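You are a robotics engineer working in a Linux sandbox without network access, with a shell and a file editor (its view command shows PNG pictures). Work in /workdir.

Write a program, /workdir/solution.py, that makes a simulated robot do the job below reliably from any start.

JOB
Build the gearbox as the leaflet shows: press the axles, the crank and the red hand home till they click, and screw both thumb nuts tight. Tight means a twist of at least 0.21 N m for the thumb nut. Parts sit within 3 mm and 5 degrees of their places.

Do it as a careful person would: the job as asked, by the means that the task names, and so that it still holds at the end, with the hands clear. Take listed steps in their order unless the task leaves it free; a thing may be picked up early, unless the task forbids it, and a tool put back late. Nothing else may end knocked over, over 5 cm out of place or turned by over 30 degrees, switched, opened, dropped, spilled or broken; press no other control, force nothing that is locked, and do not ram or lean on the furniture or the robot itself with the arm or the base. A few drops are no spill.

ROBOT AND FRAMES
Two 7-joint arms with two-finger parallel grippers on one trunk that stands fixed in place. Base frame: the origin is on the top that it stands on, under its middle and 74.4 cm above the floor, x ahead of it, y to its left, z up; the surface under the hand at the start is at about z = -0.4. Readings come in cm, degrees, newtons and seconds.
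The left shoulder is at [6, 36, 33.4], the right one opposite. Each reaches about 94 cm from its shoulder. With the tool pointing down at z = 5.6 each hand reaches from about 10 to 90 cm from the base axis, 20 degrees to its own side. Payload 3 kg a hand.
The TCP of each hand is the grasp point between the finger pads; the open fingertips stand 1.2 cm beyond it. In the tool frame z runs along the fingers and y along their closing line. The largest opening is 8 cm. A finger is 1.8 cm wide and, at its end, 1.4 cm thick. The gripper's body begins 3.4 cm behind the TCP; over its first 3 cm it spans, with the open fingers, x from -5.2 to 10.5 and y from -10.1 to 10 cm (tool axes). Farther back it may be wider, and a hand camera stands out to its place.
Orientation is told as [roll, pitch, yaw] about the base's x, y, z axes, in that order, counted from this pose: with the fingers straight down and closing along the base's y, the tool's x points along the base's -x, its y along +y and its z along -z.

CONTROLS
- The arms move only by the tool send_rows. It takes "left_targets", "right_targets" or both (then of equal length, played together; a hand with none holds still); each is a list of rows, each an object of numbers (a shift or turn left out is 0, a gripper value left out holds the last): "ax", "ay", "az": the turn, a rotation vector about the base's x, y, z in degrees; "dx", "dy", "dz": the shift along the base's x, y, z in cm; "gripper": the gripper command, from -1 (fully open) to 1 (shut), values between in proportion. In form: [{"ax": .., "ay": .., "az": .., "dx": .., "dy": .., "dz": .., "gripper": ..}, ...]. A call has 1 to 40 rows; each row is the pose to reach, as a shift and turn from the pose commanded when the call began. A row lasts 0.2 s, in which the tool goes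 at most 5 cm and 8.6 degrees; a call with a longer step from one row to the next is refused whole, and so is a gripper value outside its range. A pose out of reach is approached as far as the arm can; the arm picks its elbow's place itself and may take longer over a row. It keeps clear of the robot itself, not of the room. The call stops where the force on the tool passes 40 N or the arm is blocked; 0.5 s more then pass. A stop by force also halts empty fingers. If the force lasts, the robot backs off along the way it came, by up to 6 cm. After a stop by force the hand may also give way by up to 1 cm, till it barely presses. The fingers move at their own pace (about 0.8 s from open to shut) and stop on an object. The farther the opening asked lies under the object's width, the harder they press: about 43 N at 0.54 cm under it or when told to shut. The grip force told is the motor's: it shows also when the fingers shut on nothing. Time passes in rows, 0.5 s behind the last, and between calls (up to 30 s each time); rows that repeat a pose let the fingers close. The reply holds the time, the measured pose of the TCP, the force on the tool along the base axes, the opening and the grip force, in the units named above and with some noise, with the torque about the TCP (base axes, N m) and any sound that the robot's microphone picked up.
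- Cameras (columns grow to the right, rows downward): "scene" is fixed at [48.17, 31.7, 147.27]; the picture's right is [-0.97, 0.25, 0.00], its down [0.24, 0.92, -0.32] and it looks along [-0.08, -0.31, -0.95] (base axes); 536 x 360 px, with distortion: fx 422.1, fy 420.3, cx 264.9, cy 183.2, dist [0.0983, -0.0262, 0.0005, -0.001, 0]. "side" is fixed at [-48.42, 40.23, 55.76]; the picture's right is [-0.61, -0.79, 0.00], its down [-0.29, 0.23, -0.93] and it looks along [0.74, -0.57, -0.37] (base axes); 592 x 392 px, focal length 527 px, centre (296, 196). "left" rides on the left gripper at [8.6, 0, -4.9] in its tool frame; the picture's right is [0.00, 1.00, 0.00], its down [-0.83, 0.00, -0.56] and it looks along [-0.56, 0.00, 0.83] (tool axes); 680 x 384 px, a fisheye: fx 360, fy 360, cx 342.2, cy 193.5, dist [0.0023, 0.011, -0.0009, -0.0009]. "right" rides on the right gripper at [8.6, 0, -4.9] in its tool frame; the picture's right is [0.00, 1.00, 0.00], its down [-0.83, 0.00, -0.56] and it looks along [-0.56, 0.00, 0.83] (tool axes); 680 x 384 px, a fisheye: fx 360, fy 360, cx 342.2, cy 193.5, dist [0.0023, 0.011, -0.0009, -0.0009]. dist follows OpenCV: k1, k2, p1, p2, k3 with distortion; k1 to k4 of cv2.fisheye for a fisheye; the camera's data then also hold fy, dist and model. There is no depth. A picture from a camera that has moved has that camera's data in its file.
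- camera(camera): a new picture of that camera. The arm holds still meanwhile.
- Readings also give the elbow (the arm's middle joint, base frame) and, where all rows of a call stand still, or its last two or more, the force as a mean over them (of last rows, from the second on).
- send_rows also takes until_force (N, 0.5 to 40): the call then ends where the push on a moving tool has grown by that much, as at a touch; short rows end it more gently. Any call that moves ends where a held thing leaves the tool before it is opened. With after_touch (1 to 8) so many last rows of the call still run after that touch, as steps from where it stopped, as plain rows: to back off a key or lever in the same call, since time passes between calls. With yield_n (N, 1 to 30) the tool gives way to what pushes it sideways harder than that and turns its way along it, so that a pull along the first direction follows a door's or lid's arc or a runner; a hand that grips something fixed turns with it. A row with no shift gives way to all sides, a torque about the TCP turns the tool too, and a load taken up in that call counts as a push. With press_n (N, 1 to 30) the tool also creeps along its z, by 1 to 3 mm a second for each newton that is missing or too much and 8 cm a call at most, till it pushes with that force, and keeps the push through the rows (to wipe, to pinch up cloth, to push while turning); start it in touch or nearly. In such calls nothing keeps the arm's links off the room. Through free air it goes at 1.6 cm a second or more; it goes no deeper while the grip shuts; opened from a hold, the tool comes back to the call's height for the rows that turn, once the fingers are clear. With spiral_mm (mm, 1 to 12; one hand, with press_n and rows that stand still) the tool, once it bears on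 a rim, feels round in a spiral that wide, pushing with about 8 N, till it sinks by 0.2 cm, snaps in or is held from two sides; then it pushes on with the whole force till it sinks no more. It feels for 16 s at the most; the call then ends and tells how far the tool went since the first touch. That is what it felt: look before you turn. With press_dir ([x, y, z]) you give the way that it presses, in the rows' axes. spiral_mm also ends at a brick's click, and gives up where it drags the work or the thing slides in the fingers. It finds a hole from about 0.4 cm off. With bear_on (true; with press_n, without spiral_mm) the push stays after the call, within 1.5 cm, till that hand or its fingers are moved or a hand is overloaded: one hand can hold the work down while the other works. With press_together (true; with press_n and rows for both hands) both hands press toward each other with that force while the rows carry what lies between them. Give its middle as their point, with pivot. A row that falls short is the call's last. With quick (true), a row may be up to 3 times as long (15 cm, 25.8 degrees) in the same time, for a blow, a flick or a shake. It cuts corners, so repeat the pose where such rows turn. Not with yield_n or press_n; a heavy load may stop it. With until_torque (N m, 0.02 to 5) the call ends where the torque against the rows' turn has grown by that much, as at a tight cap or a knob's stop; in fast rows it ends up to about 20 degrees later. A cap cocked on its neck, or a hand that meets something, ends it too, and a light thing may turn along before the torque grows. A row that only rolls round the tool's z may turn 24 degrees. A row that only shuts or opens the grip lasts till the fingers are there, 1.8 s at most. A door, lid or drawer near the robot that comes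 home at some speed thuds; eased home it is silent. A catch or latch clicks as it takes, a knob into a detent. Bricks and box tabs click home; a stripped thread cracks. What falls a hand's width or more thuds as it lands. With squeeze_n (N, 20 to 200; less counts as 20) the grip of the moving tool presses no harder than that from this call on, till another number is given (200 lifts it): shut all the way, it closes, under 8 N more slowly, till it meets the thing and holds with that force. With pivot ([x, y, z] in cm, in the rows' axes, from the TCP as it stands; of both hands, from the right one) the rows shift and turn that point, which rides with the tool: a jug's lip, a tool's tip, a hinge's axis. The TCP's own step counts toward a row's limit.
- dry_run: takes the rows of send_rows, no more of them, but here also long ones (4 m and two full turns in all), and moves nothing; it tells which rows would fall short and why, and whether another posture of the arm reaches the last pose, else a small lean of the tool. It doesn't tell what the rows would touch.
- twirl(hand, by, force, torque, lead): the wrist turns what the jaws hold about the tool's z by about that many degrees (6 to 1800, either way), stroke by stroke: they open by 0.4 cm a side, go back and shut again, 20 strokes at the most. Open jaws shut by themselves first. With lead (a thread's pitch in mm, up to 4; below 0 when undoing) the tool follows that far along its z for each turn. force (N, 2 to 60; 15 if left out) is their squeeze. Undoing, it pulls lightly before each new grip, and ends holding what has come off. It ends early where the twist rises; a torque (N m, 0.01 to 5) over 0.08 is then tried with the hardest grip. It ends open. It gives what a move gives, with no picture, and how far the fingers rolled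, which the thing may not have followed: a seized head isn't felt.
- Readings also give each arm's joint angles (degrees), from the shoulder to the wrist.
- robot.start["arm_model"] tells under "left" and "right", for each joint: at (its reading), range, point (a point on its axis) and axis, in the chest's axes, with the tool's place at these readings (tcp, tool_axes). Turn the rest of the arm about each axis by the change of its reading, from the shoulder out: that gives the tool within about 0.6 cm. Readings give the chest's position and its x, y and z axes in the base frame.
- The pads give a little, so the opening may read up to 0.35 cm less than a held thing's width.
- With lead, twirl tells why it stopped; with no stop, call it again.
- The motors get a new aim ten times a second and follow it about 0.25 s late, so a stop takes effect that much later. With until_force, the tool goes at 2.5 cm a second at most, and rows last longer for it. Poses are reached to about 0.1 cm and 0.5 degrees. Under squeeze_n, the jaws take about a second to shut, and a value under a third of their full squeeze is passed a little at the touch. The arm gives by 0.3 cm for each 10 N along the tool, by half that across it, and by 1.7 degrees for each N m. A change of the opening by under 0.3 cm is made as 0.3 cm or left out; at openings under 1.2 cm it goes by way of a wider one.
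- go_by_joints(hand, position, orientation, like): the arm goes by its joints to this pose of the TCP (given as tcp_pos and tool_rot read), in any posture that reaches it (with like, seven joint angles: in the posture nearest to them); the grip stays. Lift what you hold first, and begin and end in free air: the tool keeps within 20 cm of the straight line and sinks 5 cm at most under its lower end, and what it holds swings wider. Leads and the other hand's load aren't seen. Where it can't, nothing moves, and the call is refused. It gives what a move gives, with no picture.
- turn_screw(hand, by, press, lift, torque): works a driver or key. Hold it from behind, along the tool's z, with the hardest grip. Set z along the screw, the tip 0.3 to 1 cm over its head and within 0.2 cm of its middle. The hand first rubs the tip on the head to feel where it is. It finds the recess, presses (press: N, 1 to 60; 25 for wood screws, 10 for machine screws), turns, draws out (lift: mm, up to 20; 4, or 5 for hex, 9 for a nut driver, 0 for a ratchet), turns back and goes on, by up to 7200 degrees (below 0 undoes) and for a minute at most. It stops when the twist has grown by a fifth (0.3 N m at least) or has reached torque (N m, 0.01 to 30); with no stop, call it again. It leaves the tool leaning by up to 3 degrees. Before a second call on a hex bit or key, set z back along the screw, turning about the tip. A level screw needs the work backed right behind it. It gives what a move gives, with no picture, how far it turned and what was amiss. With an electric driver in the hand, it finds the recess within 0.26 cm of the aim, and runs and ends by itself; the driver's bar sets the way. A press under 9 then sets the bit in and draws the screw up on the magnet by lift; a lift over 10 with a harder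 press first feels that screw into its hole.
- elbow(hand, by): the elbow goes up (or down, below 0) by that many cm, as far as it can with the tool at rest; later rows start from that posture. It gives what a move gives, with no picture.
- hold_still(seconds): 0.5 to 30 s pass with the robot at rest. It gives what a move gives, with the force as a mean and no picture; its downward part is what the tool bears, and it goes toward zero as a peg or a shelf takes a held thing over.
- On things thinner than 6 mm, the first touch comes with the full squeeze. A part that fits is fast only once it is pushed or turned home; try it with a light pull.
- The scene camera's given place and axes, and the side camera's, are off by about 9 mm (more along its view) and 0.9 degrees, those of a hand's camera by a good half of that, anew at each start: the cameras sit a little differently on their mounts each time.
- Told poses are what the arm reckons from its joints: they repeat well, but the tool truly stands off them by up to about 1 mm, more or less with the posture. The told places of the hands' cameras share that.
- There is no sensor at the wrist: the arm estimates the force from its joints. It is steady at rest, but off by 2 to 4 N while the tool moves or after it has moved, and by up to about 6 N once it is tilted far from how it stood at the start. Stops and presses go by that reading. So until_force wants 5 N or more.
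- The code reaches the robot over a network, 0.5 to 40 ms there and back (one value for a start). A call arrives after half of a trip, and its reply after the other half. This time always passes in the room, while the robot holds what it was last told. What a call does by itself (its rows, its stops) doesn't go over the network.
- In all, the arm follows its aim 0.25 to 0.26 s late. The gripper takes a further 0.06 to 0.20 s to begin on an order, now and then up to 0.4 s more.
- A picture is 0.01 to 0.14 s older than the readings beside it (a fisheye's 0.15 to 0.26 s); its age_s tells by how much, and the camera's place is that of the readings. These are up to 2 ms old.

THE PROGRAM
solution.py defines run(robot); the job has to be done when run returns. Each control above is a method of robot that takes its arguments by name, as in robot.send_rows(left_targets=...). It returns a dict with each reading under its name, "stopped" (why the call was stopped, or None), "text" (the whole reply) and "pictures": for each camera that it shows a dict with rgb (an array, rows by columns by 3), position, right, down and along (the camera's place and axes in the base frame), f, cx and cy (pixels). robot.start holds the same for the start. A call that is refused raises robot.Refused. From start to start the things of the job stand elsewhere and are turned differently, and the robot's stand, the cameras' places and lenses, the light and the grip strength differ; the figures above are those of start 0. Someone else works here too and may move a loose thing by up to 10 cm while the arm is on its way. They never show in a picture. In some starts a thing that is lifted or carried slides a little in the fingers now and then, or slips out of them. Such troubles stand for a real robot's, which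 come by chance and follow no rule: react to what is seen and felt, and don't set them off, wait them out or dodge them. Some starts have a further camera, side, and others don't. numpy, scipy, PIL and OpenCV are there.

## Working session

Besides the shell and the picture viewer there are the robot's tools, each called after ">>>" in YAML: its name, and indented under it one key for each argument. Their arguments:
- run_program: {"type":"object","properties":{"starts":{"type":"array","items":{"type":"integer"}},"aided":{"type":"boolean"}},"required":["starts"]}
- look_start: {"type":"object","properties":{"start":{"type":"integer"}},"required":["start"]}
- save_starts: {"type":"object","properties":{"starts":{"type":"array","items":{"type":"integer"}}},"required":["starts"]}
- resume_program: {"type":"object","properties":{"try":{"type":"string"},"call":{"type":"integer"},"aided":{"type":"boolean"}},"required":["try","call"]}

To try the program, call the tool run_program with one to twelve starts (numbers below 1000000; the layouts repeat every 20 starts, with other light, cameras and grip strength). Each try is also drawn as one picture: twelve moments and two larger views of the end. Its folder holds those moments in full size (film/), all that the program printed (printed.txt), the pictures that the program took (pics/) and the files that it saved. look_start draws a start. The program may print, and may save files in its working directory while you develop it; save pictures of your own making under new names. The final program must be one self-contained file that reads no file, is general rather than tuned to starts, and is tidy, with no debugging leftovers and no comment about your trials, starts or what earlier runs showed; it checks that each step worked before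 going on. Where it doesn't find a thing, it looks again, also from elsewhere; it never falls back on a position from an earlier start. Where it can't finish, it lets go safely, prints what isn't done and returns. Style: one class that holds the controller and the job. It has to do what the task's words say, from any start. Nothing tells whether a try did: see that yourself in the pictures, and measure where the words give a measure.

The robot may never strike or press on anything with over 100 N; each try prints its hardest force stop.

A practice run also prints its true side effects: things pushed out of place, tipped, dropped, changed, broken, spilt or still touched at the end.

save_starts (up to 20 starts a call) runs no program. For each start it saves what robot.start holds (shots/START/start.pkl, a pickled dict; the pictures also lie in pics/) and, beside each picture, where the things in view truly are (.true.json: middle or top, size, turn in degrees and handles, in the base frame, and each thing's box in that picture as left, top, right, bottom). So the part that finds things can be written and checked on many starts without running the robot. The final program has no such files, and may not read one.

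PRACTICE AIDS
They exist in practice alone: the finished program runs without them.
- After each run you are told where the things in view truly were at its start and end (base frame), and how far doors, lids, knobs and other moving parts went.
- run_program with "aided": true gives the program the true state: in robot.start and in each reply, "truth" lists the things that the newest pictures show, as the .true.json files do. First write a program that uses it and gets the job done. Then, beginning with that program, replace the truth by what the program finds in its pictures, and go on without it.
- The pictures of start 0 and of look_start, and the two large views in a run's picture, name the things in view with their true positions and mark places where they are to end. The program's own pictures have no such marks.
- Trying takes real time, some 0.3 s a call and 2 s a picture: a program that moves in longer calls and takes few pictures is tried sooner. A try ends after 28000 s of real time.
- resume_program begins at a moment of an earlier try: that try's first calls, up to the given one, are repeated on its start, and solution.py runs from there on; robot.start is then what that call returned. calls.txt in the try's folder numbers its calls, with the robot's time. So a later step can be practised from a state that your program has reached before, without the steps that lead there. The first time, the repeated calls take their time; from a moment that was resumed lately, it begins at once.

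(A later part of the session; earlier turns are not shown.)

```bash
cd /workdir && cat src/22_fit.py src/24_find.py
```

```text
    # ================================================================== outlines
    @staticmethod
    def cylinder(radius, low, high, x=0.0, corners=32):
        turn = np.linspace(0, 2 * np.pi, corners, endpoint=False)
        return np.array([(x + radius * np.cos(a), radius * np.sin(a), z) for z in {low, high} for a in turn])

    @staticmethod
    def box(xs, ys, zs):
        return np.array(list(product(xs, ys, zs)), float)

    @staticmethod
    def solids(shape, but="any"):
        return [solid for colour, solids in shape.items() for solid in solids if colour not in (but, "any")]

    @staticmethod
    def contour(solid, eye):
        """The corners round a convex solid's silhouette, and the directions in which an eye sees them."""
        sight = (solid - eye) / np.linalg.norm(solid - eye, axis=1)[:, None]
        axis = sight.mean(0)
        across = np.cross(axis, (0.6, 0.8, 0.3))
        flat = sight @ np.transpose([across, np.cross(axis, across)]) / np.maximum(sight @ axis, 0.02)[:, None]
        order = cv2.convexHull((400 * flat).astype(np.float32), returnPoints=False)[:, 0]
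        order = np.r_[order, order[0]]
        return solid[order], sight[order]

    def outline(self, view, solids, camera, covers=()):
        """Points on the joint outline of convex solids that no higher cover hides, their pixels and outward normals."""
        eye = camera[:3, 3]
        rings = [self.contour(solid, eye) for solid in (*solids, *covers)]
        cones = [np.cross(sight[:-1], sight[1:]).T for _, sight in rings]
        tops = [np.inf] * len(solids) + [cover[:, 2].max() - 0.1 for cover in covers]
        points, ahead = [], []
        for (corners, sight), own in zip(rings[:len(solids)], cones):
            run = np.r_[0, np.linalg.norm(np.diff(sight, axis=0), axis=1).cumsum()] * view.lens[0, 0]
            stops = np.arange(0.5, run[-1] - 0.2, max(1.5, run[-1] / 240))
            here, onward = (np.transpose([np.interp(at, run, column) for column in corners.T])
                            for at in (stops, stops + 0.2))
            free = np.ones(len(here), bool)
            for cone, top in zip(cones, tops):
                if cone is not own:
                    free &= (((here - eye) @ cone).min(1) < 1e-9) | (here[:, 2] > top)
            points.append(here[free])
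            ahead.append(onward[free])
        points = np.vstack(points)
        pixels = self.project(view, points, camera)
        along = self.project(view, np.vstack(ahead), camera) - pixels
        return points, pixels, along[:, ::-1] * (1, -1) / (np.linalg.norm(along, axis=1)[:, None] + 1e-12)

    def in_sight(self, view, pixels):
        height, width = view.hidden.shape
        column, row = np.clip(pixels, 0, (width - 1, height - 1)).astype(int).T
        return view.hidden[row, column] == 0

    def edges(self, view, shape, camera, reach):
        """Looks across a shape's outline, so many pixels each way, for the edge of its colour.

        Returns rows of point (3), normal (2), pixel of the edge (2), its offset and its strength.
        """
        found = [np.zeros((0, 9))]
        steps = np.arange(-reach - 3, reach + 3.1, 0.5)
        for colour in (colour for colour in shape if colour != "cover"):
            points, pixels, normals = self.outline(view, shape[colour], camera, self.solids(shape, colour))
            seen = self.in_sight(view, pixels)
            if not seen.any():
                continue
            points, pixels, normals = points[seen], pixels[seen], normals[seen]
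            lines = pixels[:, None] + steps[:, None] * normals[:, None]
            member = self.sample(self.mask(view, colour), lines).cumsum(1, dtype=float) / 6
            inner, outer = member[:, 6:-6] - member[:, :-12], member[:, 12:] - member[:, 6:-6]
            profile = self.sample(view.rgb, lines).astype(float)
            slope = np.linalg.norm(profile[:, 4:] - profile[:, :-4], axis=2)[:, 4:-4]
            contrast = slope / (np.linalg.norm(profile, axis=2).mean(1, keepdims=True) + 30)
            strength = inner - outer + inner * np.minimum(contrast / 0.2, 1)
            middle = steps[6:-6]
            best = (strength - 0.4 * np.abs(middle) / reach).argmax(1)
            weight = (slope ** 2 + 1) * np.maximum(1 - ((middle - middle[best, None]) / 2.5) ** 2, 0)
            offset = weight @ middle / weight.sum(1)
            found.append(np.c_[points, normals, pixels + offset[:, None] * normals, offset,
                               strength[np.arange(len(best)), best]])
        return np.vstack(found)

    def adjust(self, views, shapes, cameras, spread, reaches):
        """Finds the values for which cameras(values), each in its shape's frame, see the outlines in place."""
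        spread = np.array(spread, float)
        values, nudges = np.zeros(len(spread)), np.diag(spread)[spread > 0]
        for reach in reaches:
            matches = [self.edges(*each, reach) for each in zip(views, shapes, cameras(values))]
            matches = [rows[rows[:, 8] > 0.5] for rows in matches]

            def misses(trial):
                return np.concatenate([((self.project(view, rows[:, :3], camera) - rows[:, 5:7]) * rows[:, 3:5]).sum(1)
                                       for view, camera, rows in zip(views, cameras(trial), matches)])

            miss = misses(values)
            slopes = np.array([(misses(values + nudge / 1000) - miss) * 1000 for nudge in nudges])
            step, so_far = np.zeros(len(nudges)), values[spread > 0] / spread[spread > 0]
            for scale in np.array([1, 0.5, 0.25, 0.25]) * reach:
                weighted = slopes * 0.1 / (1 + ((miss + step @ slopes) / scale) ** 2)
                step = -np.linalg.solve(weighted @ slopes.T + np.eye(len(step)), weighted @ miss + so_far)
            values = values + step @ nudges
        return values

    @staticmethod
    def nudged(pose, by):
        """A pose shifted by the first three values and turned about its own origin by the last three."""
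        moved = pose.copy()
        moved[:3, :3] = cv2.Rodrigues(np.radians(by[3:6]))[0] @ pose[:3, :3]
        moved[:3, 3] += by[:3]
        return moved

    def fit(self, views, shape, pose, spread, reaches=(9, 5, 3)):
        """Moves a shape, by about the given spreads (three shifts, three turns), onto its outline in the views."""
        cameras = np.array([self.camera(view) for view in views])
        return self.nudged(pose, self.adjust(
            views, [shape] * len(views), lambda by: np.linalg.inv(self.nudged(pose, by)) @ cameras, spread, reaches))

    # ================================================================== finding things
    def shape(self, kind, pose):
        """What shows of a thing: the arms' foot plates may hide its foot, and polished sides mirror the table.

        The base shows with all that is built on it; parts without a plain outline only count as a cover.
        """
        low = kind.mirror
        if any((np.abs(pose[:3, 3] - shoulder + (3, 0, 0))[:2] < (13, 10)).all()
               for shoulder in self.shoulder.values()):
            low = np.clip(self.FOOT_PLATE - pose[2, 3], low, kind.height)
        low = (-99, -99, low if pose[2, 2] > 0.9 else 0)
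        shape = {colour: [np.maximum(solid, low) for solid in solids] for colour, solids in kind.shape.items()}
        if kind.colour == "white" and pose[2, 2] < 0:
            shape = {"grey": shape["white"]}
        if kind.colour == "brass" and any(self.on_pin(pose, step) for step in self.steps):
            shape["cover"] = [self.cylinder(0.5, kind.top, kind.top + 5)]
        for part in (part for part in self.parts if part.seat is not None and kind is self.kinds["base"]):
            colour = part.kind.colour if part.name in ("sleeve", "bridge", "ring", "nut") else "cover"
            shape.setdefault(colour, []).extend(self.apply(part.seat, solid) for solid in self.solids(part.kind.shape))
        return shape

    def agreement(self, view, shape, pose):
        """How well a silhouette covers a patch of its colours, from 0 to 1, or None if little of it is in sight."""
        corners = self.apply(pose, np.vstack(self.solids(shape, "cover") + shape.get("any", [])))
        middle = (corners.min(0) + corners.max(0)) / 2
        if self.in_sight(view, self.project(view, middle + np.clip(corners - middle, -4, 4))).mean() < 0.6:
            return None
        if "steel" in shape and pose[2, 2] > 0.9:
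            return float(self.upright(view, middle[None])[0])
        pixels, camera = self.project(view, corners), np.linalg.inv(pose) @ self.camera(view)
        rim = int(2 + 0.15 * min(*cv2.minAreaRect(pixels.astype(np.float32))[1], 80))
        left, top = np.maximum(pixels.min(0) - rim, 0).astype(int)
        window = np.s_[top:int(pixels[:, 1].max()) + rim, left:int(pixels[:, 0].max()) + rim]
        seen = view.hidden[window] == 0
        areas = {colour: np.zeros(seen.shape, np.uint8) for colour in shape if colour != "any"}
        for colour, area in areas.items():
            for solid in shape[colour]:
                ring = self.outline(view, [solid], camera)[1]
                cv2.fillPoly(area, [((ring - (left, top)) * 16).astype(np.int32)], 1, shift=4)
        layers = sum(areas.values())
        areas.pop("cover", None)
        beyond = cv2.distanceTransform((layers == 0).astype(np.uint8), cv2.DIST_L2, 3)
        shares = []
        for colour, area in areas.items():
            mask = (self.mask(view, colour)[window] > 0) & seen
            inside = (cv2.erode(area, None) > 0) & seen & (mask | (layers == 1))
            spill = mask[(beyond > 0) & (beyond < rim)].sum() * (not shares)
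            if inside.any():
                shares.append(mask[inside].sum() / (inside.sum() + 2 * spill + 1))
            if shares and colour == "steel":
                shares = [np.sqrt(shares[0] * self.glint(view, pose))]
        if "any" in shape:
            rows = self.edges(view, {"any": shape["any"], "cover": self.solids(shape)}, camera, 3)
            shares += [np.sum(np.clip(rows[:, 8], 0, 1) * (np.abs(rows[:, 7]) < 2)) / (len(rows) + 1)][:len(rows)]
        return float(np.mean(shares + shares[:1])) if shares else None

    def glint(self, view, pose):
        """The share of a lying axle's length along which a streak runs that is brighter than both its flanks."""
        across = np.cross(pose[:3, 2], pose[:3, 3] - self.camera(view)[:3, 3])
        grid = [pose[:3, 3] + along * pose[:3, 2] + aside * across / np.linalg.norm(across)
                for along, aside in product(np.linspace(0.2, 7.2, 30), np.linspace(-0.48, 0.48, 13))]
        light = self.sample(view.tint[..., 2], self.project(view, grid)[None]).reshape(10, 3, 13).mean(1)
        flanks = np.maximum(np.minimum.accumulate(light, 1), np.minimum.accumulate(light[:, ::-1], 1)[:, ::-1])
        return np.minimum((light - flanks).max(1) / 0.15, 1).mean()

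    def upright(self, view, tops):
        """How much each of some places looks like a standing axle's top: a grey spot with two long edges under it."""
        sight = tops - self.camera(view)[:3, 3]
        across = np.cross(sight, (0, 0, 1)) / np.hypot(*sight.T[:2])[:, None]
        beyond = tops + 0.7 * np.cross(across, sight) / np.linalg.norm(sight, axis=1)[:, None]
        spine = np.stack([beyond, tops, *(tops - (0, 0, down) for down in np.linspace(0.6, 4.2, 20))], 1)
        grid = spine[:, :, None] + np.linspace(-0.64, 0.64, 9)[:, None] * across[:, None, None]
        tint = self.sample(view.tint, self.project(view, grid).reshape(len(tops), -1, 2)).reshape(grid.shape)
        spot = tint[:, 1, 3:6].mean(1)
        grey = np.clip(spot @ self.COLOURS["steel"][0][:3] / 0.22, 0, 1)
        distinct = np.minimum(np.linalg.norm(tint[:, (0, 1, 1), (4, 0, 8)] - spot[:, None], axis=2) / 0.2, 1).mean(1)
        slopes = (tint[:, 2:, 2:, 2] - tint[:, 2:, :-2, 2]).reshape(-1, 4, 5, 7)
        steady = np.abs(slopes.mean(2)) - slopes.std(2)
        edged = np.clip(np.minimum(steady[..., :2].max(2), steady[..., -2:].max(2)) / 0.05, 0, 1).mean(1)
        return 0.95 * np.sqrt(grey * distinct) * (0.3 + 0.7 * edged) * self.in_sight(view, self.project(view, tops))

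    def belief(self, views, kind, pose):
        """How well the better views agree with a thing in a pose; one view alone leaves it in doubt."""
        shares = [self.agreement(view, self.shape(kind, pose), pose) for view in views]
        shares = sorted(share for share in shares if share is not None)
        best = shares[len(shares) // 4:]
        return sum(best) / max(len(best), 1.5)

    def floor(self, support):
        """The height of the table, or of a wide block's true top."""
        return support[0, -1] + 0.25 if len(support) else self.table

    def blobs(self, view, kind, rest, support):
        """Place and long direction of each patch that could be a thing resting so on the table or on a block."""
        colour = next(iter(self.shape(kind, rest)))
        labels, stats, centres = cv2.connectedComponentsWithStats(self.mask(view, colour) & ~view.hidden)[1:]
        height = self.floor(support) + self.apply(rest, kind.middle)[2]
        places = self.cast(view, np.nan_to_num(centres), height)
        distance = np.linalg.norm(places - self.camera(view)[:3, 3], axis=1)
        size = stats[:, 4] * (distance / view.lens[0, 0]) ** 2 / kind.area
        likely = (stats[:, 4] > 20) & (size > 0.25) & (size < 3.5) & (distance < 70) & self.on_table(places)
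        if len(support):
            likely &= self.block_gaps(places * (1, 1, 0), support) < 1.5
        for index in np.flatnonzero(likely[1:]) + 1:
            spots = self.cast(view, cv2.findNonZero((labels == index).astype(np.uint8)), height)
            long_way = np.linalg.svd(spots - spots.mean(0), full_matrices=False)[2][0]
            run = (spots - places[index]) @ long_way
            unseen = (kind.length - np.ptp(run)) / 2
            for slide in (unseen, -unseen) if unseen > 1 else (0,):
                place = places[index] + long_way * ((run.min() + run.max()) / 2 + slide)
                yield distance[index] + 5 * abs(slide), view, place, self.heading(long_way)

    def nearest_views(self, views, place, count):
        seeing = [view for view in views if self.in_sight(view, self.project(view, place))[0]]
        return sorted(seeing, key=lambda view: np.linalg.norm(view.told[:3, 3] - place))[:count]

    def refit(self, views, kind, pose, reaches, rise=0.0, lean=0.0):
        """A thing's pose fitted to some views; it may also rise and lean by about so much."""
        turn = 20 * (kind.turns > 1 or abs(pose[2, 2]) < 0.999)
        return self.fit(views, self.shape(kind, pose), pose, (1.5, 1.5, rise, lean, lean, turn), reaches)

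    def refinements(self, views, name, pose, fallen):
        """Yields a thing fitted as it rests and, if fallen, also leaning; it is doubted where it sinks or hovers."""
        kind = self.kinds[name]
        floor = self.apply(pose, kind.corners)[:, 2].min()
        for reaches, rise, lean in (((9, 6, 4), 0.05, 0), ((20, 14, 9, 6, 4), 1, 20))[:1 + fallen]:
            pose = self.refit(views, kind, pose, reaches, rise, lean)
            gap = (self.apply(pose, kind.corners)[:, 2].min() - floor) * fallen
            doubt = lean / 330 + np.interp(gap, (-0.5, -0.2, 0.2, 0.5), (0.3, 0, 0, 0.1))
            yield self.part(name, pose, self.belief(views, kind, pose) - doubt)

    def candidates(self, views, name, fallen):
        """Every place where the pictures may show a thing of one kind, with its best pose there."""
        kind, found, blocks = self.kinds[name], [], self.blocks()
        supports = [blocks[:0]] + [block[None] for block in blocks if fallen and block[3:5].min() + block[5] > 1.3]
        for support, rest in product(supports, kind.rests + kind.falls * fallen):
            tried = []
            blobs = (blob for view in views for blob in self.blobs(view, kind, rest, support))
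            for _, view, place, long_way in sorted(blobs, key=lambda blob: blob[0]):
                if (sum(self.apart(place, other) < 1.5 for other in tried) > 1 or self.claimed(place, kind, self.parts)
                        or self.claimed(place, kind, [part for part in found if part.belief > 0.88])):
                    continue
                tried.append(place)
                trials, turns = [], kind.turns if abs(rest[2, 2]) > 0.99 else 8
                for turn in range(turns):
                    pose = self.pose(yaw=long_way + turn * 360 / turns) @ rest
                    pose = self.shifted(pose, place - self.apply(pose, kind.middle))
                    pose = self.refit([view], kind, pose, (14, 7, 4) if kind.area > 5 else (6, 3))
                    trials.append((self.agreement(view, self.shape(kind, pose), pose) or 0, pose))
                near = self.nearest_views(views, place, 6)
                for share, pose in sorted(trials, key=lambda trial: -trial[0])[:1 + turns // 4]:
                    found += self.refinements(near, name, pose, fallen) if share > 0.35 else []
        return found + [axle for support in supports * (name == "axle") for axle in self.standing_axles(views, support)]

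    def standing_axles(self, views, support):
        """Yields the likeliest axles that stand free on the table or on a square block; all near views must agree."""
        kind, tops, blocks, floor = self.kinds["axle"], np.zeros((0, 3)), self.blocks(), self.floor(support)
        for view in () if support[:, 5].any() else views:
            pixels = np.argwhere(self.mask(view, "steel")[::3, ::3])[:, ::-1] * 3
            places = self.cast(view, np.vstack([pixels, (0, 0)]), floor + kind.height)
            under, beside, tall = (self.block_gaps(places * (1, 1, 0), some) for some in (
                support, blocks[blocks[:, -1] > floor], blocks[blocks[:, -1] > floor + 3.2]))
            places = places[(np.linalg.norm(places - view.told[:3, 3], axis=1) < 45) & self.on_table(places)
                            & (under * len(support) < 0.2) & (beside > 0.3) & (tall > 1.2)]
            if len(places):
                tops = np.vstack([tops, places[self.upright(view, places).argsort()[-25:]]])
        for _ in range(2):
            if len(tops):
                top = tops[np.sort([self.upright(view, tops) for view in views], 0)[-4:].sum(0).argmax()]
                tops, near = tops[np.linalg.norm(tops - top, axis=1) > 1.4], self.nearest_views(views, top, 6)
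                around = top + self.box(*[np.linspace(-0.2, 0.2, 5)] * 2, (0,))
                shares = [self.upright(view, around) for view in near] + [np.full(len(around), 0.4)] * (3 - len(near))
                beliefs = 1 / np.mean(1 / np.maximum(shares, 0.15), 0)
                yield self.part("axle", self.pose(around[beliefs.argmax()] - (0, 0, kind.height)), beliefs.max())

    def part(self, name, pose, belief):
        return SimpleNamespace(name=name, kind=self.kinds[name], pose=pose, belief=belief, seat=None,
                               taken_at=[], stuck=False, confirmed=False)

    def claimed(self, place, kind, parts):
        """Whether one of some parts accounts for a kind's colour at a place."""
        return any(self.apart(place, self.middle(part)) < max(part.kind.width / 2, 1.4,
                                                              part.kind.height / 2 * np.hypot(*part.pose[:2, 2]))
                   for part in parts if part.kind.colour == kind.colour)

    def middle(self, part):
        return self.apply(self.place_of(part), part.kind.middle)

    # ================================================================== the table
    def chart(self, view):
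        """Enters the bare wood that a picture shows into the map of the table."""
        bare = cv2.erode(self.mask(view, "wood"), np.ones((5, 5)))
        pixels = np.argwhere(bare[::3, ::3])[:, ::-1] * 3
        if len(pixels):
            pixels = pixels[self.rays(view, pixels)[:, 2] < -0.45]
        if len(pixels):
            places = self.cast(view, pixels, self.table)
            self.wood[self.cells(places)] = 1
            self.widen_room(places[:, :2])

    def cells(self, places):
        index = np.clip(np.rint(places[..., :2]).astype(int) + self.MAP, 0, 2 * self.MAP - 1)
        return index[..., 0], index[..., 1]

    def outline_unknown(self):
        """Maps the distance from the wide stretches where no wood was seen; the leaflet stands in one of them."""
        grid = np.dstack(np.mgrid[-self.MAP:self.MAP, -self.MAP:self.MAP])
        covered = (grid @ self.walls[:, :2].T + self.walls[:, 2]).max(-1) < -2
        covered &= cv2.morphologyEx(self.wood, cv2.MORPH_CLOSE, np.ones((3, 3))) == 0
        covered &= (grid[..., 0] > 22) | (np.abs(grid[..., 1]) > 56)
        wide = cv2.distanceTransform(covered.astype(np.uint8), cv2.DIST_L2, 5) > 8
        covered &= cv2.distanceTransform((~wide).astype(np.uint8), cv2.DIST_L2, 5) < 12
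        self.margin = (cv2.distanceTransform((~covered).astype(np.uint8), cv2.DIST_L2, 5).clip(0, 99)
                       - cv2.distanceTransform(covered.astype(np.uint8), cv2.DIST_L2, 5))

    def on_table(self, places):
        inside = (places[:, :2] @ self.walls[:, :2].T + self.walls[:, 2]).max(1) < -2
        return inside & (self.margin[self.cells(places)] > 0)
```

```bash
cd /workdir && cat src/40_survey.py src/50_plan.py
```

```text
    # ================================================================== looking round
    def look(self, hand):
        """A picture from a hand, taken once the arm has come to rest."""
        self.call("hold_still", seconds=0.7)
        return self.view(hand, self.robot.camera(camera=hand)["pictures"][hand], self.tool(hand), self.opening(hand))

    def look_from(self, hand, pose):
        """A picture from a pose, or None if the arm does not get there."""
        station = next(self.stations(hand, [SimpleNamespace(way=[pose], opening=self.opening(hand), cost=0)]), None)
        return self.look(hand) if station and self.travel(hand, station.joints) else None

    def inspect(self, place, count, height=14.0):
        """Pictures of a place from just above everything that stands there, each from another side."""
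        views, options = [], []
        for bearing, pitch, (slant, extra) in product(range(0, 360, 20), (0, -20, 25), ((34, 0), (45, 2), (25, 8))):
            tool = self.pose(yaw=bearing, pitch=pitch) @ self.DOWN
            eye = self.apply(tool, self.CAMERA) + (0, 0, self.table + height + extra)
            spot = place - self.toward(bearing) * (eye[2] - place[2]) * np.tan(np.radians(slant - pitch / 2))
            tool[:3, 3] = (*(spot - eye)[:2], self.table + height + extra)
            options.append(SimpleNamespace(way=[tool], opening=8, bearing=bearing, cost=abs(pitch) / 40 + extra / 8))
        with suppress(self.Setback):
            while len(views) < count:
                station = self.go_to(self.both_stations(options, self.blocks()))
                views.append(self.look(station.hand))
                options = [option for option in options if abs(self.wrap(option.bearing - station.bearing)) > 70]
        return views

    def sweep(self, shift=0.0):
        """Pictures of the table all round both arms, from above everything that stands on it."""
        views = []
        for hand in self.HANDS:
            self.park(self.other(hand))
            for bearing, reach, pitch in ((-72, 36, 36), (-40, 34, 40), (-40, 44, 5), (-3, 44, 5), (-3, 34, 40),
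                                          (35, 34, 40), (35, 44, 5), (70, 34, 36)):
                bearing = bearing * self.SIDE[hand] + shift
                place = self.shoulder[hand] * (1, 1, 0) + self.toward(bearing) * reach + (0, 0, 33)
                view = self.look_from(hand, self.pose(place, bearing, pitch) @ self.DOWN)
                if view:
                    self.chart(view)
                    views.append(view)
        self.outline_unknown()
        return views

    def calibrate(self, hand, views, over_base, rise=0.7):
        """Works out how a camera sits on its mount from the fingers in some views and the base in others."""
        fingers = [SimpleNamespace(**{**vars(view), "hidden": view.border}) for view in views]
        mounts = np.array([np.linalg.inv(view.tool) @ view.told for view in views])

        def cameras(values):
            around = [np.linalg.inv(self.nudged(self.base.pose, values[6:])) @ view.told for view in over_base]
            return np.array([*mounts, *around]) @ self.nudged(np.eye(4), values)

        shapes = [self.TIPS] * len(views) + [self.kinds["base"].shape] * len(over_base)
        values = self.adjust(fingers + over_base, shapes, cameras,
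                             (0.5, 0.5, 0.8, 0.5, 0.5, 0.5, 1, 1, rise, 0.1, 0.1, 2), (40, 25, 14, 8, 4, 3, 2))
        self.seating[hand] = self.nudged(np.eye(4), values)
        if over_base:
            self.base.pose = self.nudged(self.base.pose, values[6:] * (1, 1, 1, 0, 0, 1))

    def circle_base(self, hand):
        """Pictures of the base from one spot above it, with the wrist turned between them."""
        self.park(self.other(hand))
        line = (self.base.pose[:3, 3] - self.shoulder[hand]) * (1, 1, 0)
        place = self.shoulder[hand] * (1, 1, 0) + self.toward(self.heading(line)) * np.clip(np.hypot(*line[:2]), 36, 68)
        views = [self.look_from(hand, self.pose(place + (0, 0, 16), self.heading(line) + turn * self.SIDE[hand])
                                @ self.DOWN) for turn in (90, 0, -90, -180)]
        return [view for view in views if view]

    def identify(self, views, names, fallen=False, least=0.55):
        """Adds the things of some kinds to the parts, looking closer where in doubt; returns the kinds still short."""
        inspected, doubts = [], [None]
        while doubts and len(inspected) < 12 - 7 * fallen:
            colours = {self.kinds[name].colour for name in names if self.lacking(name)}
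            found = [part for name, kind in self.kinds.items() if kind.colour in colours
                     for part in self.candidates(views, name, fallen)]
            seen, doubts = list(self.parts), []
            for part in sorted(found, key=lambda part: -part.belief):
                if not self.claimed(self.middle(part), part.kind, seen):
                    seen.append(part)
                    close = any(self.apart(self.middle(part), place) < 3 for place in inspected)
                    sure = part.belief > (least if close else 0.75 + fallen)
                    if sure and part.name in names and self.lacking(part.name):
                        self.parts.append(part)
                    elif part.belief > least - 0.2 and not close:
                        doubts.append(part)
            colours = {self.kinds[name].colour for name in names if self.lacking(name)}
            doubts = {part.kind.colour: self.middle(part) for part in doubts[::-1] if part.kind.colour in colours}
            for place in doubts.values():
                inspected.append(place)
                views = views + self.inspect(place, 3)
        return [name for name in names if self.lacking(name)]

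    def lacking(self, name):
        return self.kinds[name].count - sum(part.name == name for part in self.parts)

    def search(self, views, names, fallen):
        """Looks for things of some kinds in some views, then all over the table; returns the kinds still short."""
        for shift in (18, -18):
            if not self.identify(views, names, fallen, 0.68 if fallen else 0.55):
                return []
            views = self.sweep(shift)
            if self.base:
                views += self.inspect(self.apply(self.base.pose, (shift / 2, 0, self.PLATE)), 3, 18)
            fallen = fallen or shift < 0
        return self.identify(views, names, fallen)

    def gauge(self, fingers):
        """Calibrates both cameras on the base, whose height is felt, and on some views of the fingers."""
        close = {}
        for hand in self.HANDS[::-1]:
            close[hand], before = self.circle_base(hand), (self.seating[hand], self.base.pose)
            self.calibrate(hand, fingers[hand], close[hand])
            if not self.base.confirmed and any(self.support(view, self.base.kind.shape, self.base.pose) < 0.3
                                               for view in close[hand]):
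                self.seating[hand], self.base.pose = before
                raise self.Setback("the base is not where it was", self.base)
        self.table = self.base.pose[2, 3]
        self.table += self.feel(0, self.PLATE)
        for hand in self.HANDS:
            self.base.pose[2, 3] = self.table
            self.calibrate(hand, fingers[hand], close[hand], 0.02)
        return True

    def survey(self):
        """Maps the table, calibrates the cameras and finds the parts."""
        for hand in self.HANDS:
            self.chart(self.look(hand))
        for hand in self.HANDS:
            self.park(hand)
            self.chart(self.look(hand))
        views = self.sweep()
        own = {hand: [view for view in views if view.hand == hand] for hand in self.HANDS}
        for hand in self.HANDS:
            self.calibrate(hand, own[hand], [])
        if self.search(views, ["base"], False):
            raise self.Setback("the base was not found")
        self.base = self.parts[0]
        self.persist(lambda _: self.gauge({hand: own[hand][:4] for hand in self.HANDS}), self.steps[0])
        self.search(views, [name for name in self.kinds if name not in ("base", "axle")], False)
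        for holder, slot in product(self.loose("holder"), self.SLOTS):
            self.parts.append(self.part("axle", holder.pose @ self.pose((slot, 0, 0.6)), holder.belief))
        grid = np.array(list(product(range(-20, 90), range(-100, 101), [self.table])))
        self.wood[self.cells(grid[self.block_gaps(grid, self.blocks()) < 3])] = 1

    def loose(self, name):
        return [part for part in self.parts if part.name == name and part.seat is None]

    def locate(self, part, guesses=()):
        """Finds a thing again that has slipped or was moved: at some guessed poses, near by, or anywhere."""
        kind, before = part.kind, part.pose
        views = self.inspect(np.r_[self.middle(part)[:2], self.table + 2], 3, 16)
        poses = [*guesses] + [self.refit(views, kind, pose, (9, 6, 4), 0.6 * (abs(pose[2, 2]) < 0.2 and pose[2, 3] > 2))
                              for pose in (before, *guesses) if views]
        found = max((self.part(part.name, pose, self.belief(views, kind, pose)) for pose in poses if views),
                    key=lambda trial: trial.belief, default=self.part(part.name, before, 1))
        self.parts = [other for other in self.parts if other is not part]
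        count = len(self.parts)
        if found.belief < 0.55 or any(
                rival.belief > found.belief + 0.1 and self.claimed(self.middle(rival), kind, [found])
                for rival in self.candidates(views * (found.belief < 0.85), part.name, True)):
            self.search(views, [part.name], True)
            if len(self.parts) == count:
                raise self.Setback(f"the {part.name} is lost")
            found = self.parts.pop(count)
        part.confirmed = np.linalg.norm(self.middle(found) - self.middle(part)) < 0.3
        part.pose, part.belief = found.pose, found.belief
        self.parts.append(part)
        if part.name == "holder":
            part.pose = part.pose @ self.pose(yaw=180 * (part.pose[:3, 0] @ before[:3, 0] < 0))
            for axle in self.loose("axle"):
                if self.in_holder(axle.pose, before):
                    axle.pose = part.pose @ np.linalg.inv(before) @ axle.pose

    @staticmethod
    def in_holder(pose, holder):
        return pose[2, 2] > 0.99 and (np.abs((np.linalg.inv(holder) @ pose)[:3, 3]) < (7, 1, 1)).all()

    def holders_of(self, pose):
        return [holder for holder in self.loose("holder") if self.in_holder(pose, holder.pose)]

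    def blocks(self, without=None, finished=False):
        """The things on the table as rounded blocks: x, y, yaw, half length, half width, rounding, top.

        One part may be left out, and the gearbox may be taken as finished.
        """
        left_out = without, self.load and self.load.part
        things = [(part.kind, self.place_of(part)) for part in self.parts
                  if all(part is not other for other in left_out)]
        things += [(self.kinds[step.name], self.base.pose @ self.seat(step)) for step in self.steps if finished]
        rows = []
        for kind, pose in things:
            solids = [solid for solids in kind.shape.values() for solid in solids]
            if kind is self.kinds["base"]:
                solids = kind.shape["grey"] + [self.cylinder(0.4, 0, self.STUD_TOP, x) for x in self.STUDS]
            for solid in solids:
                corners = self.apply(pose, solid)
                centre, size, yaw = cv2.minAreaRect(corners[:, :2].astype(np.float32))
                rounding = min(size) / 2 * (len(solid) > 8 and abs(pose[2, 2]) > 0.9)
                top = corners[:, 2].max() - 0.25 * (min(size) > 3)
                rows.append((*centre, yaw, size[0] / 2 - rounding, size[1] / 2 - rounding, rounding, top))
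        return np.reshape(rows, (-1, 7))

    def place_of(self, part):
        return part.pose if part.seat is None else self.base.pose @ part.seat

    # ================================================================== choosing how to take a part
    def way_to(self, tool, lift=3.0, back=4.0):
        """The way by which the tool comes down to a pose, and leaves it."""
        above = self.raised(tool, lift)
        return [self.shifted(above, -back * tool[:3, 2]), above, tool]

    def holds(self, part):
        """Ways to close the fingers on a part: its pose once held, the pads' place and heading, its width there."""
        def hold(at, yaw, width, cost=0.0, swivel=0):
            place = self.apply(pose, at)
            return SimpleNamespace(pose=self.pose(place, swivel) @ self.shifted(pose, -place), place=place,
                                   yaw=yaw + swivel, width=width, span=width + abs(swivel) / 19,
                                   cost=cost + abs(swivel) / 25)

        kind = part.kind
        for pose in (part.pose, part.pose @ self.pose((0, 0, kind.height), roll=180))[:kind.ends]:
            facing = self.heading(pose[:3, 2])
            if kind.ends == 2 and pose[2, 2] < -0.5:
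                continue
            if abs(pose[2, 2]) > 0.995 or part.name == "bridge":
                for shift, skew in product(kind.shifts, kind.skews):
                    yield hold((shift, 0, kind.grip), self.heading(pose[:3, 0]) + skew, kind.width, abs(shift) / 6)
            elif part.name == "crank" or pose[2, 2] < -0.5:
                line = self.toward(facing + 90) @ pose[:3, :3]
                across = kind.corners @ line
                yield hold(line * (across.min() + across.max()) / 2 + (0, 0, 1.45), facing, np.ptp(across))
            else:
                for swivel in (0, 25, -25, 50, -50) if kind.top > 3 else (0,):
                    yield hold((0, 0, kind.grip + 0.3), facing, kind.width, 0, swivel)
                    if part.name == "axle":
                        yield hold((0, 0, 4.2), facing, kind.width, 0.7, swivel)
            ends = [(0, kind.top)] + [(3.33, kind.height)] * (part.name == "crank")
            for (x, length), swivel in product(ends, (0, 30, -30)) if abs(pose[2, 2]) < 0.2 else ():
                yield hold((x, 0, length / 2), facing + 90, length, length / 8, swivel)

    def hang(self, tool):
        """How far the fingers' corners and the gripper's body reach down from the middle of the pads."""
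        return (0.85 * abs(tool[2, 2]) + 0.9 * abs(tool[2, 0]),
                (self.PALM[:, 3] - (self.PALM[:, :3] - (0, 0, self.PAD)) @ tool[2, :3]).max())

    def grasps(self, part, tilt, play=0.0):
        """The holds of a part as options for the tool, which leans about the fingers' closing line.

        A tool that leans far may also stay back a little and hold the part with the tips of its pads.
        """
        heights = self.apply(part.pose, part.kind.corners)[:, 2]
        floor = max(heights.min(), self.table)
        lift = max([3 + 1.5 * bool(self.holders_of(part.pose))]
                   + [self.table + step.entry + 1 - floor for step in self.steps if self.on_pin(part.pose, step)])
        for hold, turn, back in product(self.holds(part), (0, 180), (0, 0.4, 0.7) if tilt > 45 else (0,)):
            tool = self.pose(hold.place + back * self.toward(hold.yaw + turn), hold.yaw + turn, tilt) @ self.DOWN
            corner, body = self.hang(tool)
            tool[2, 3] = max(tool[2, 3] + (corner - 0.85 - back) * (hold.pose[2, 2] > 0.995),
                             floor + 0.05 + corner, self.table + 0.1 + body)
            if tool[2, 3] - corner + back < heights.max() - 0.45 and hold.span < 7.6:
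                tool = self.shifted(tool, -self.PAD * tool[:3, 2])
                held = np.linalg.inv(tool) @ hold.pose
                yield SimpleNamespace(part=part, pose=hold.pose, held=held, width=hold.width, tilt=tilt,
                                      way=self.way_to(tool, lift), opening=min(hold.span + play, 8),
                                      sags=np.linalg.norm(held[:3, 3]) > 8,
                                      cost=hold.cost + (tilt / 36) ** 2 + 2 * back)

    def pickups(self, hand, part, tilt, blocks):
        """The stations at which a hand can take a part; of a round one that stands, only the best."""
        alike = part.kind.turns == 1 and abs(part.pose[2, 2]) > 0.995
        for play in (1.8, 0.7):
            found = list(islice(self.stations(hand, self.grasps(part, tilt, play), blocks), 1 if alike else None))
            if found:
                break
        return found

    def all_pickups(self, part, blocks):
        return (pickup for tilt, hand in product(self.TILTS, self.HANDS)
                for pickup in self.pickups(hand, part, tilt, blocks))

    def effort(self, part, blocks):
        """The cost of an easy way to take a part, or else of the best one; infinite if there is none."""
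        least = np.inf
        for pickup in self.all_pickups(part, blocks):
            least = least if pickup.sags else min(least, pickup.cost)
            if least < 2:
                break
        return least

    def touches(self, crest, blocks, batch=2000):
        """Yields random offsets from the middle of a crest, each with a tool pose that sets one open finger there."""
        for _ in range(100):
            offsets = self.random.choice(crest - crest.mean(0), batch) * self.random.uniform(0, 0.7, (batch, 1))
            angles = self.random.uniform((-45, -25, 0), (66, 25, 360), (batch, 3))
            corners = np.c_[np.sign(angles[:, :2]) * (-0.8, -5.2), np.full(batch, 1.2)]
            tools = np.tile(np.eye(4), (batch, 1, 1))
            tools[:, :3, :3] = Rotation.from_euler("yxz", angles, degrees=True).as_matrix() @ self.DOWN[:3, :3]
            tools[:, :3, 3] = crest.mean(0) + offsets - np.einsum("nij,nj->ni", tools[:, :3, :3], corners)
            balls = self.tool_balls(tools, 8)
            free = (self.drum_gap(*balls) > 0) & (self.room_gap(*balls, blocks) > 0.2)
            yield from zip(offsets[free], tools[free])

    def ways_out(self, part, blocks):
        """The straight ways along the table that bring a part into reach, as costs and shifts, the best first."""
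        outline, ways = self.apply(part.pose, self.balls(part.kind)[:, :3]), []
        around = blocks[blocks[:, -1] > outline[:, 2].min()]
        for far, turn in product((3, 5, 7, 11, 15, 19), range(0, 360, 15)):
            shifts = np.arange(far + 1)[:, None] * self.toward(self.heading(part.pose[:3, 0]) + turn)
            gaps = [self.block_gaps(outline + shift, around).min() for shift in shifts]
            if min(gaps[1:]) > min(gaps[0] - 0.1, 0.3) and gaps[-1] > 0.3 and sum(cost < 3 for cost, _ in ways) < 16:
                moved = self.part(part.name, self.shifted(part.pose, shifts[-1]), 1)
                ways.append((self.effort(moved, blocks) + far / 15, shifts))
        return sorted((way for way in ways if way[0] < np.inf), key=lambda way: way[0])

    def drags(self, part):
        """The stations at which a fingertip on the top of a part can draw it into reach, the best first.

        A drag is the worse the more it tends to tip the part.
        """
        corners, blocks, found = self.apply(part.pose, part.kind.corners), self.blocks(part), []
        touches = list(islice(self.touches(corners[corners[:, 2] > corners[:, 2].max() - 0.2], blocks), 400))
        for cost, shifts in self.ways_out(part, blocks) if touches else ():
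            lever = self.FRICTION * np.ptp(corners[:, 2]) * shifts[1]
            options = [SimpleNamespace(
                way=self.way_to(tool, 0.5, 1.5) + [self.shifted(tool, by) for by in shifts[1::2]], shift=shifts[-1],
                opening=8, cost=cost + tool[2, 2] + 8 * np.linalg.norm(offset + lever) / part.kind.length)
                for offset, tool in touches if len(found) < 12]
            found += islice(self.both_stations(options, blocks), 1)
        return sorted(found, key=lambda station: station.cost)

    def seat(self, step, turn=0.0):
        return self.pose((step.x, 0, step.home), turn)

    def on_pin(self, pose, step):
        """Whether a part in some pose is, at any depth, on the pin or in the hole of a step."""
        pose = np.linalg.inv(self.base.pose) @ pose
        return pose[2, 2] > 0.95 and self.apart(pose[:3, 3], (step.x, 0)) < 1.15 and pose[2, 3] < step.entry - 0.1

    def approach(self, step, held, turn):
        """Tool poses for a step: over its hole or pin, at its mouth, and as far down as the hand may follow."""
        home = self.base.pose @ self.seat(step, turn) @ np.linalg.inv(held)
        mouth = self.raised(home, step.entry - step.home)
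        return [self.raised(mouth, 3), mouth, self.raised(home, max(self.table + step.entry - 2.9 - home[2, 3], 0))]

    def deliveries(self, hand, step, held, blocks):
        """Yields the stations at which a hand that holds a part so can do a step, the best first."""
        kind = self.kinds[step.name]
        turns = {1: range(0, 360, 15), 2: (0, 180)}.get(kind.turns, (0,)) if self.rightable(held) else ()
        options = [SimpleNamespace(way=self.approach(step, held, turn), opening=kind.width + 1, turn=turn,
                                   cost=max(0.6 + held[2, 2], 0)) for turn in turns]
        return self.stations(hand, options, blocks)

    @staticmethod
    def rightable(held):
        """Whether leaning the tool brings a part that is held so upright."""
        return held[2, 2] < -0.05 and abs(held[1, 2]) < 0.2

    def free_spots(self, part, hands, blocks):
        """Yields bare places of the table, some way apart; first the roomy ones near the part and in easy reach."""
        spots = np.array(list(product(range(4, 70, 2), range(-84, 85, 2), [self.table])))
        room = np.min([self.block_gaps(spots, blocks), self.margin[self.cells(spots)] - 6, np.hypot(*spots.T[:2]) - 16,
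                       cv2.distanceTransform(self.wood, cv2.DIST_L2, 5)[self.cells(spots)]], 0) - part.kind.width / 2
        strain = np.max([np.abs(np.hypot(*(spots - self.shoulder[hand]).T[:2]) - 52) for hand in hands], 0)
        distance = np.linalg.norm(spots - part.pose[:3, 3], axis=1)
        cost = distance - 8 * np.minimum(room, 6) + 5 * np.maximum(strain - 16, 0)
        cost[(room < 2) | (strain > 28)] = np.inf
        while cost.min() < np.inf:
            spot = spots[cost.argmin()]
            cost[np.linalg.norm(spots - spot, axis=1) < 5] = np.inf
            yield spot

    def setdowns(self, pickup, held, taker):
        """Yields stations at which a held part can be put down for a hand to take it anew: upright, or else lying."""
        part, kind = pickup.part, pickup.part.kind
        blocks, outline = self.blocks(part, True), self.balls(kind)[:, :3]
        pitches = {np.degrees(np.arctan2(held[0, 2], -held[2, 2])).clip(-41, 66), pickup.tilt, -24, -35, 50, 56}
        leans = {pitch: np.degrees(np.arccos((self.pose(pitch=pitch) @ self.DOWN @ held)[2, 2].clip(-1, 1)))
                 for pitch in pitches}
        standing = {pitch: lean / 40 for pitch, lean in leans.items() if lean < kind.sway}
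        lying = {pitch: 3 + (lean - 90) ** 2 / 800 for pitch, lean in leans.items()
                 if abs(lean - 90) < 36 and (pitch == pickup.tilt or abs(held[1, 2]) < 0.2)}
        for costs, hand, tilt in ((standing, taker.hand, taker.tilt),
                                  (lying, taker.hand, -20), (lying, pickup.hand, -20)):
            for spot in islice(self.free_spots(part, (pickup.hand, hand), blocks), 40 * bool(costs)):
                options = []
                for pitch, turn in product(costs, range(0, 360, 30)):
                    tool = self.pose(yaw=self.heading(pickup.way[-1][:3, 1]) + turn, pitch=pitch) @ self.DOWN
                    foot = self.apply(tool @ held, kind.corners)[:, 2].min()
                    tool[:3, 3] = (*(spot - (tool @ held)[:3, 3])[:2], self.table + 0.1 - foot)
                    under = self.apply(tool @ held, outline) * (1, 1, 0)
                    if self.block_gaps(under, blocks).min() > 2 and self.wood[self.cells(under)].all():
                        options.append(SimpleNamespace(way=self.way_to(tool), opening=min(pickup.width + 1.2, 8),
                                                       cost=costs[pitch]))
                for station in islice(self.stations(pickup.hand, options, blocks), 1 + 3 * (kind.turns > 1)):
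                    station.pose = station.way[-1] @ held
                    if costs is standing:
                        station.pose = self.pose((*station.pose[:2, 3], self.table), self.heading(station.pose[:3, 0]))
                    onward = self.pickups(hand, self.part(part.name, station.pose, 1), tilt, blocks)
                    if any(self.rightable(each.held) for each in onward):
                        yield station

    def takers(self, step, blocks):
        """For each hand that can do a step with a part taken upright, the easiest lean of its tool."""
        model = self.part(step.name, self.pose((0, 0, self.table)), 1)
        for hand in self.HANDS:
            best = SimpleNamespace(cost=np.inf)
            for tilt in self.TILTS:
                for grasp in islice(self.grasps(model, tilt), 1 if model.kind.turns == 1 else None):
                    delivery = grasp.cost < best.cost and next(self.deliveries(hand, step, grasp.held, blocks), None)
                    if delivery and grasp.cost + 1.5 * delivery.cost < best.cost:
                        best = SimpleNamespace(hand=hand, tilt=tilt, cost=grasp.cost + 1.5 * delivery.cost)
            if best.cost < np.inf:
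                yield best

    def plan(self, step, parts):
        """The best pickup of one of some parts for a step, and the taker for whom to put it down first, if any."""
        least, best, pickups = np.inf, (None, None), []
        for part in parts:
            blocks = self.blocks(part)
            for tilt, hand in product(self.TILTS + (-10, -24) * bool(part.pose[2, 2] < 0.95), self.HANDS):
                for pickup in self.pickups(hand, part, tilt, blocks) if (tilt / 36) ** 2 + 0.2 < least else ():
                    pickups.append(pickup)
                    for delivery in islice(self.deliveries(hand, step, pickup.held, blocks), 1):
                        askew = pickup.pose[2, 2] < 0.995 or pickup.pose[2, 3] > self.table + 3.5 or pickup.sags
                        cost = pickup.cost + 1.5 * delivery.cost + 4 * (askew and part.kind.sway > 0)
                        if cost < least and pickup.width == part.kind.width:
                            least, best = cost, (pickup, None)
        takers = list(self.takers(step, self.blocks(parts[0]))) if least > 1.5 else []
        for pickup, taker in sorted(product(pickups, takers), key=lambda pair: (
                not self.rightable(pair[0].held), pair[0].cost + pair[1].cost)):
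            cost = 1.2 + pickup.cost + taker.cost
            if cost + 0.3 + 3 * (not self.rightable(pickup.held)) < least:
                for setdown in islice(self.setdowns(pickup, pickup.held, taker), 1):
                    if cost + setdown.cost < least:
                        least, best = cost + setdown.cost, (pickup, taker)
        return best
```

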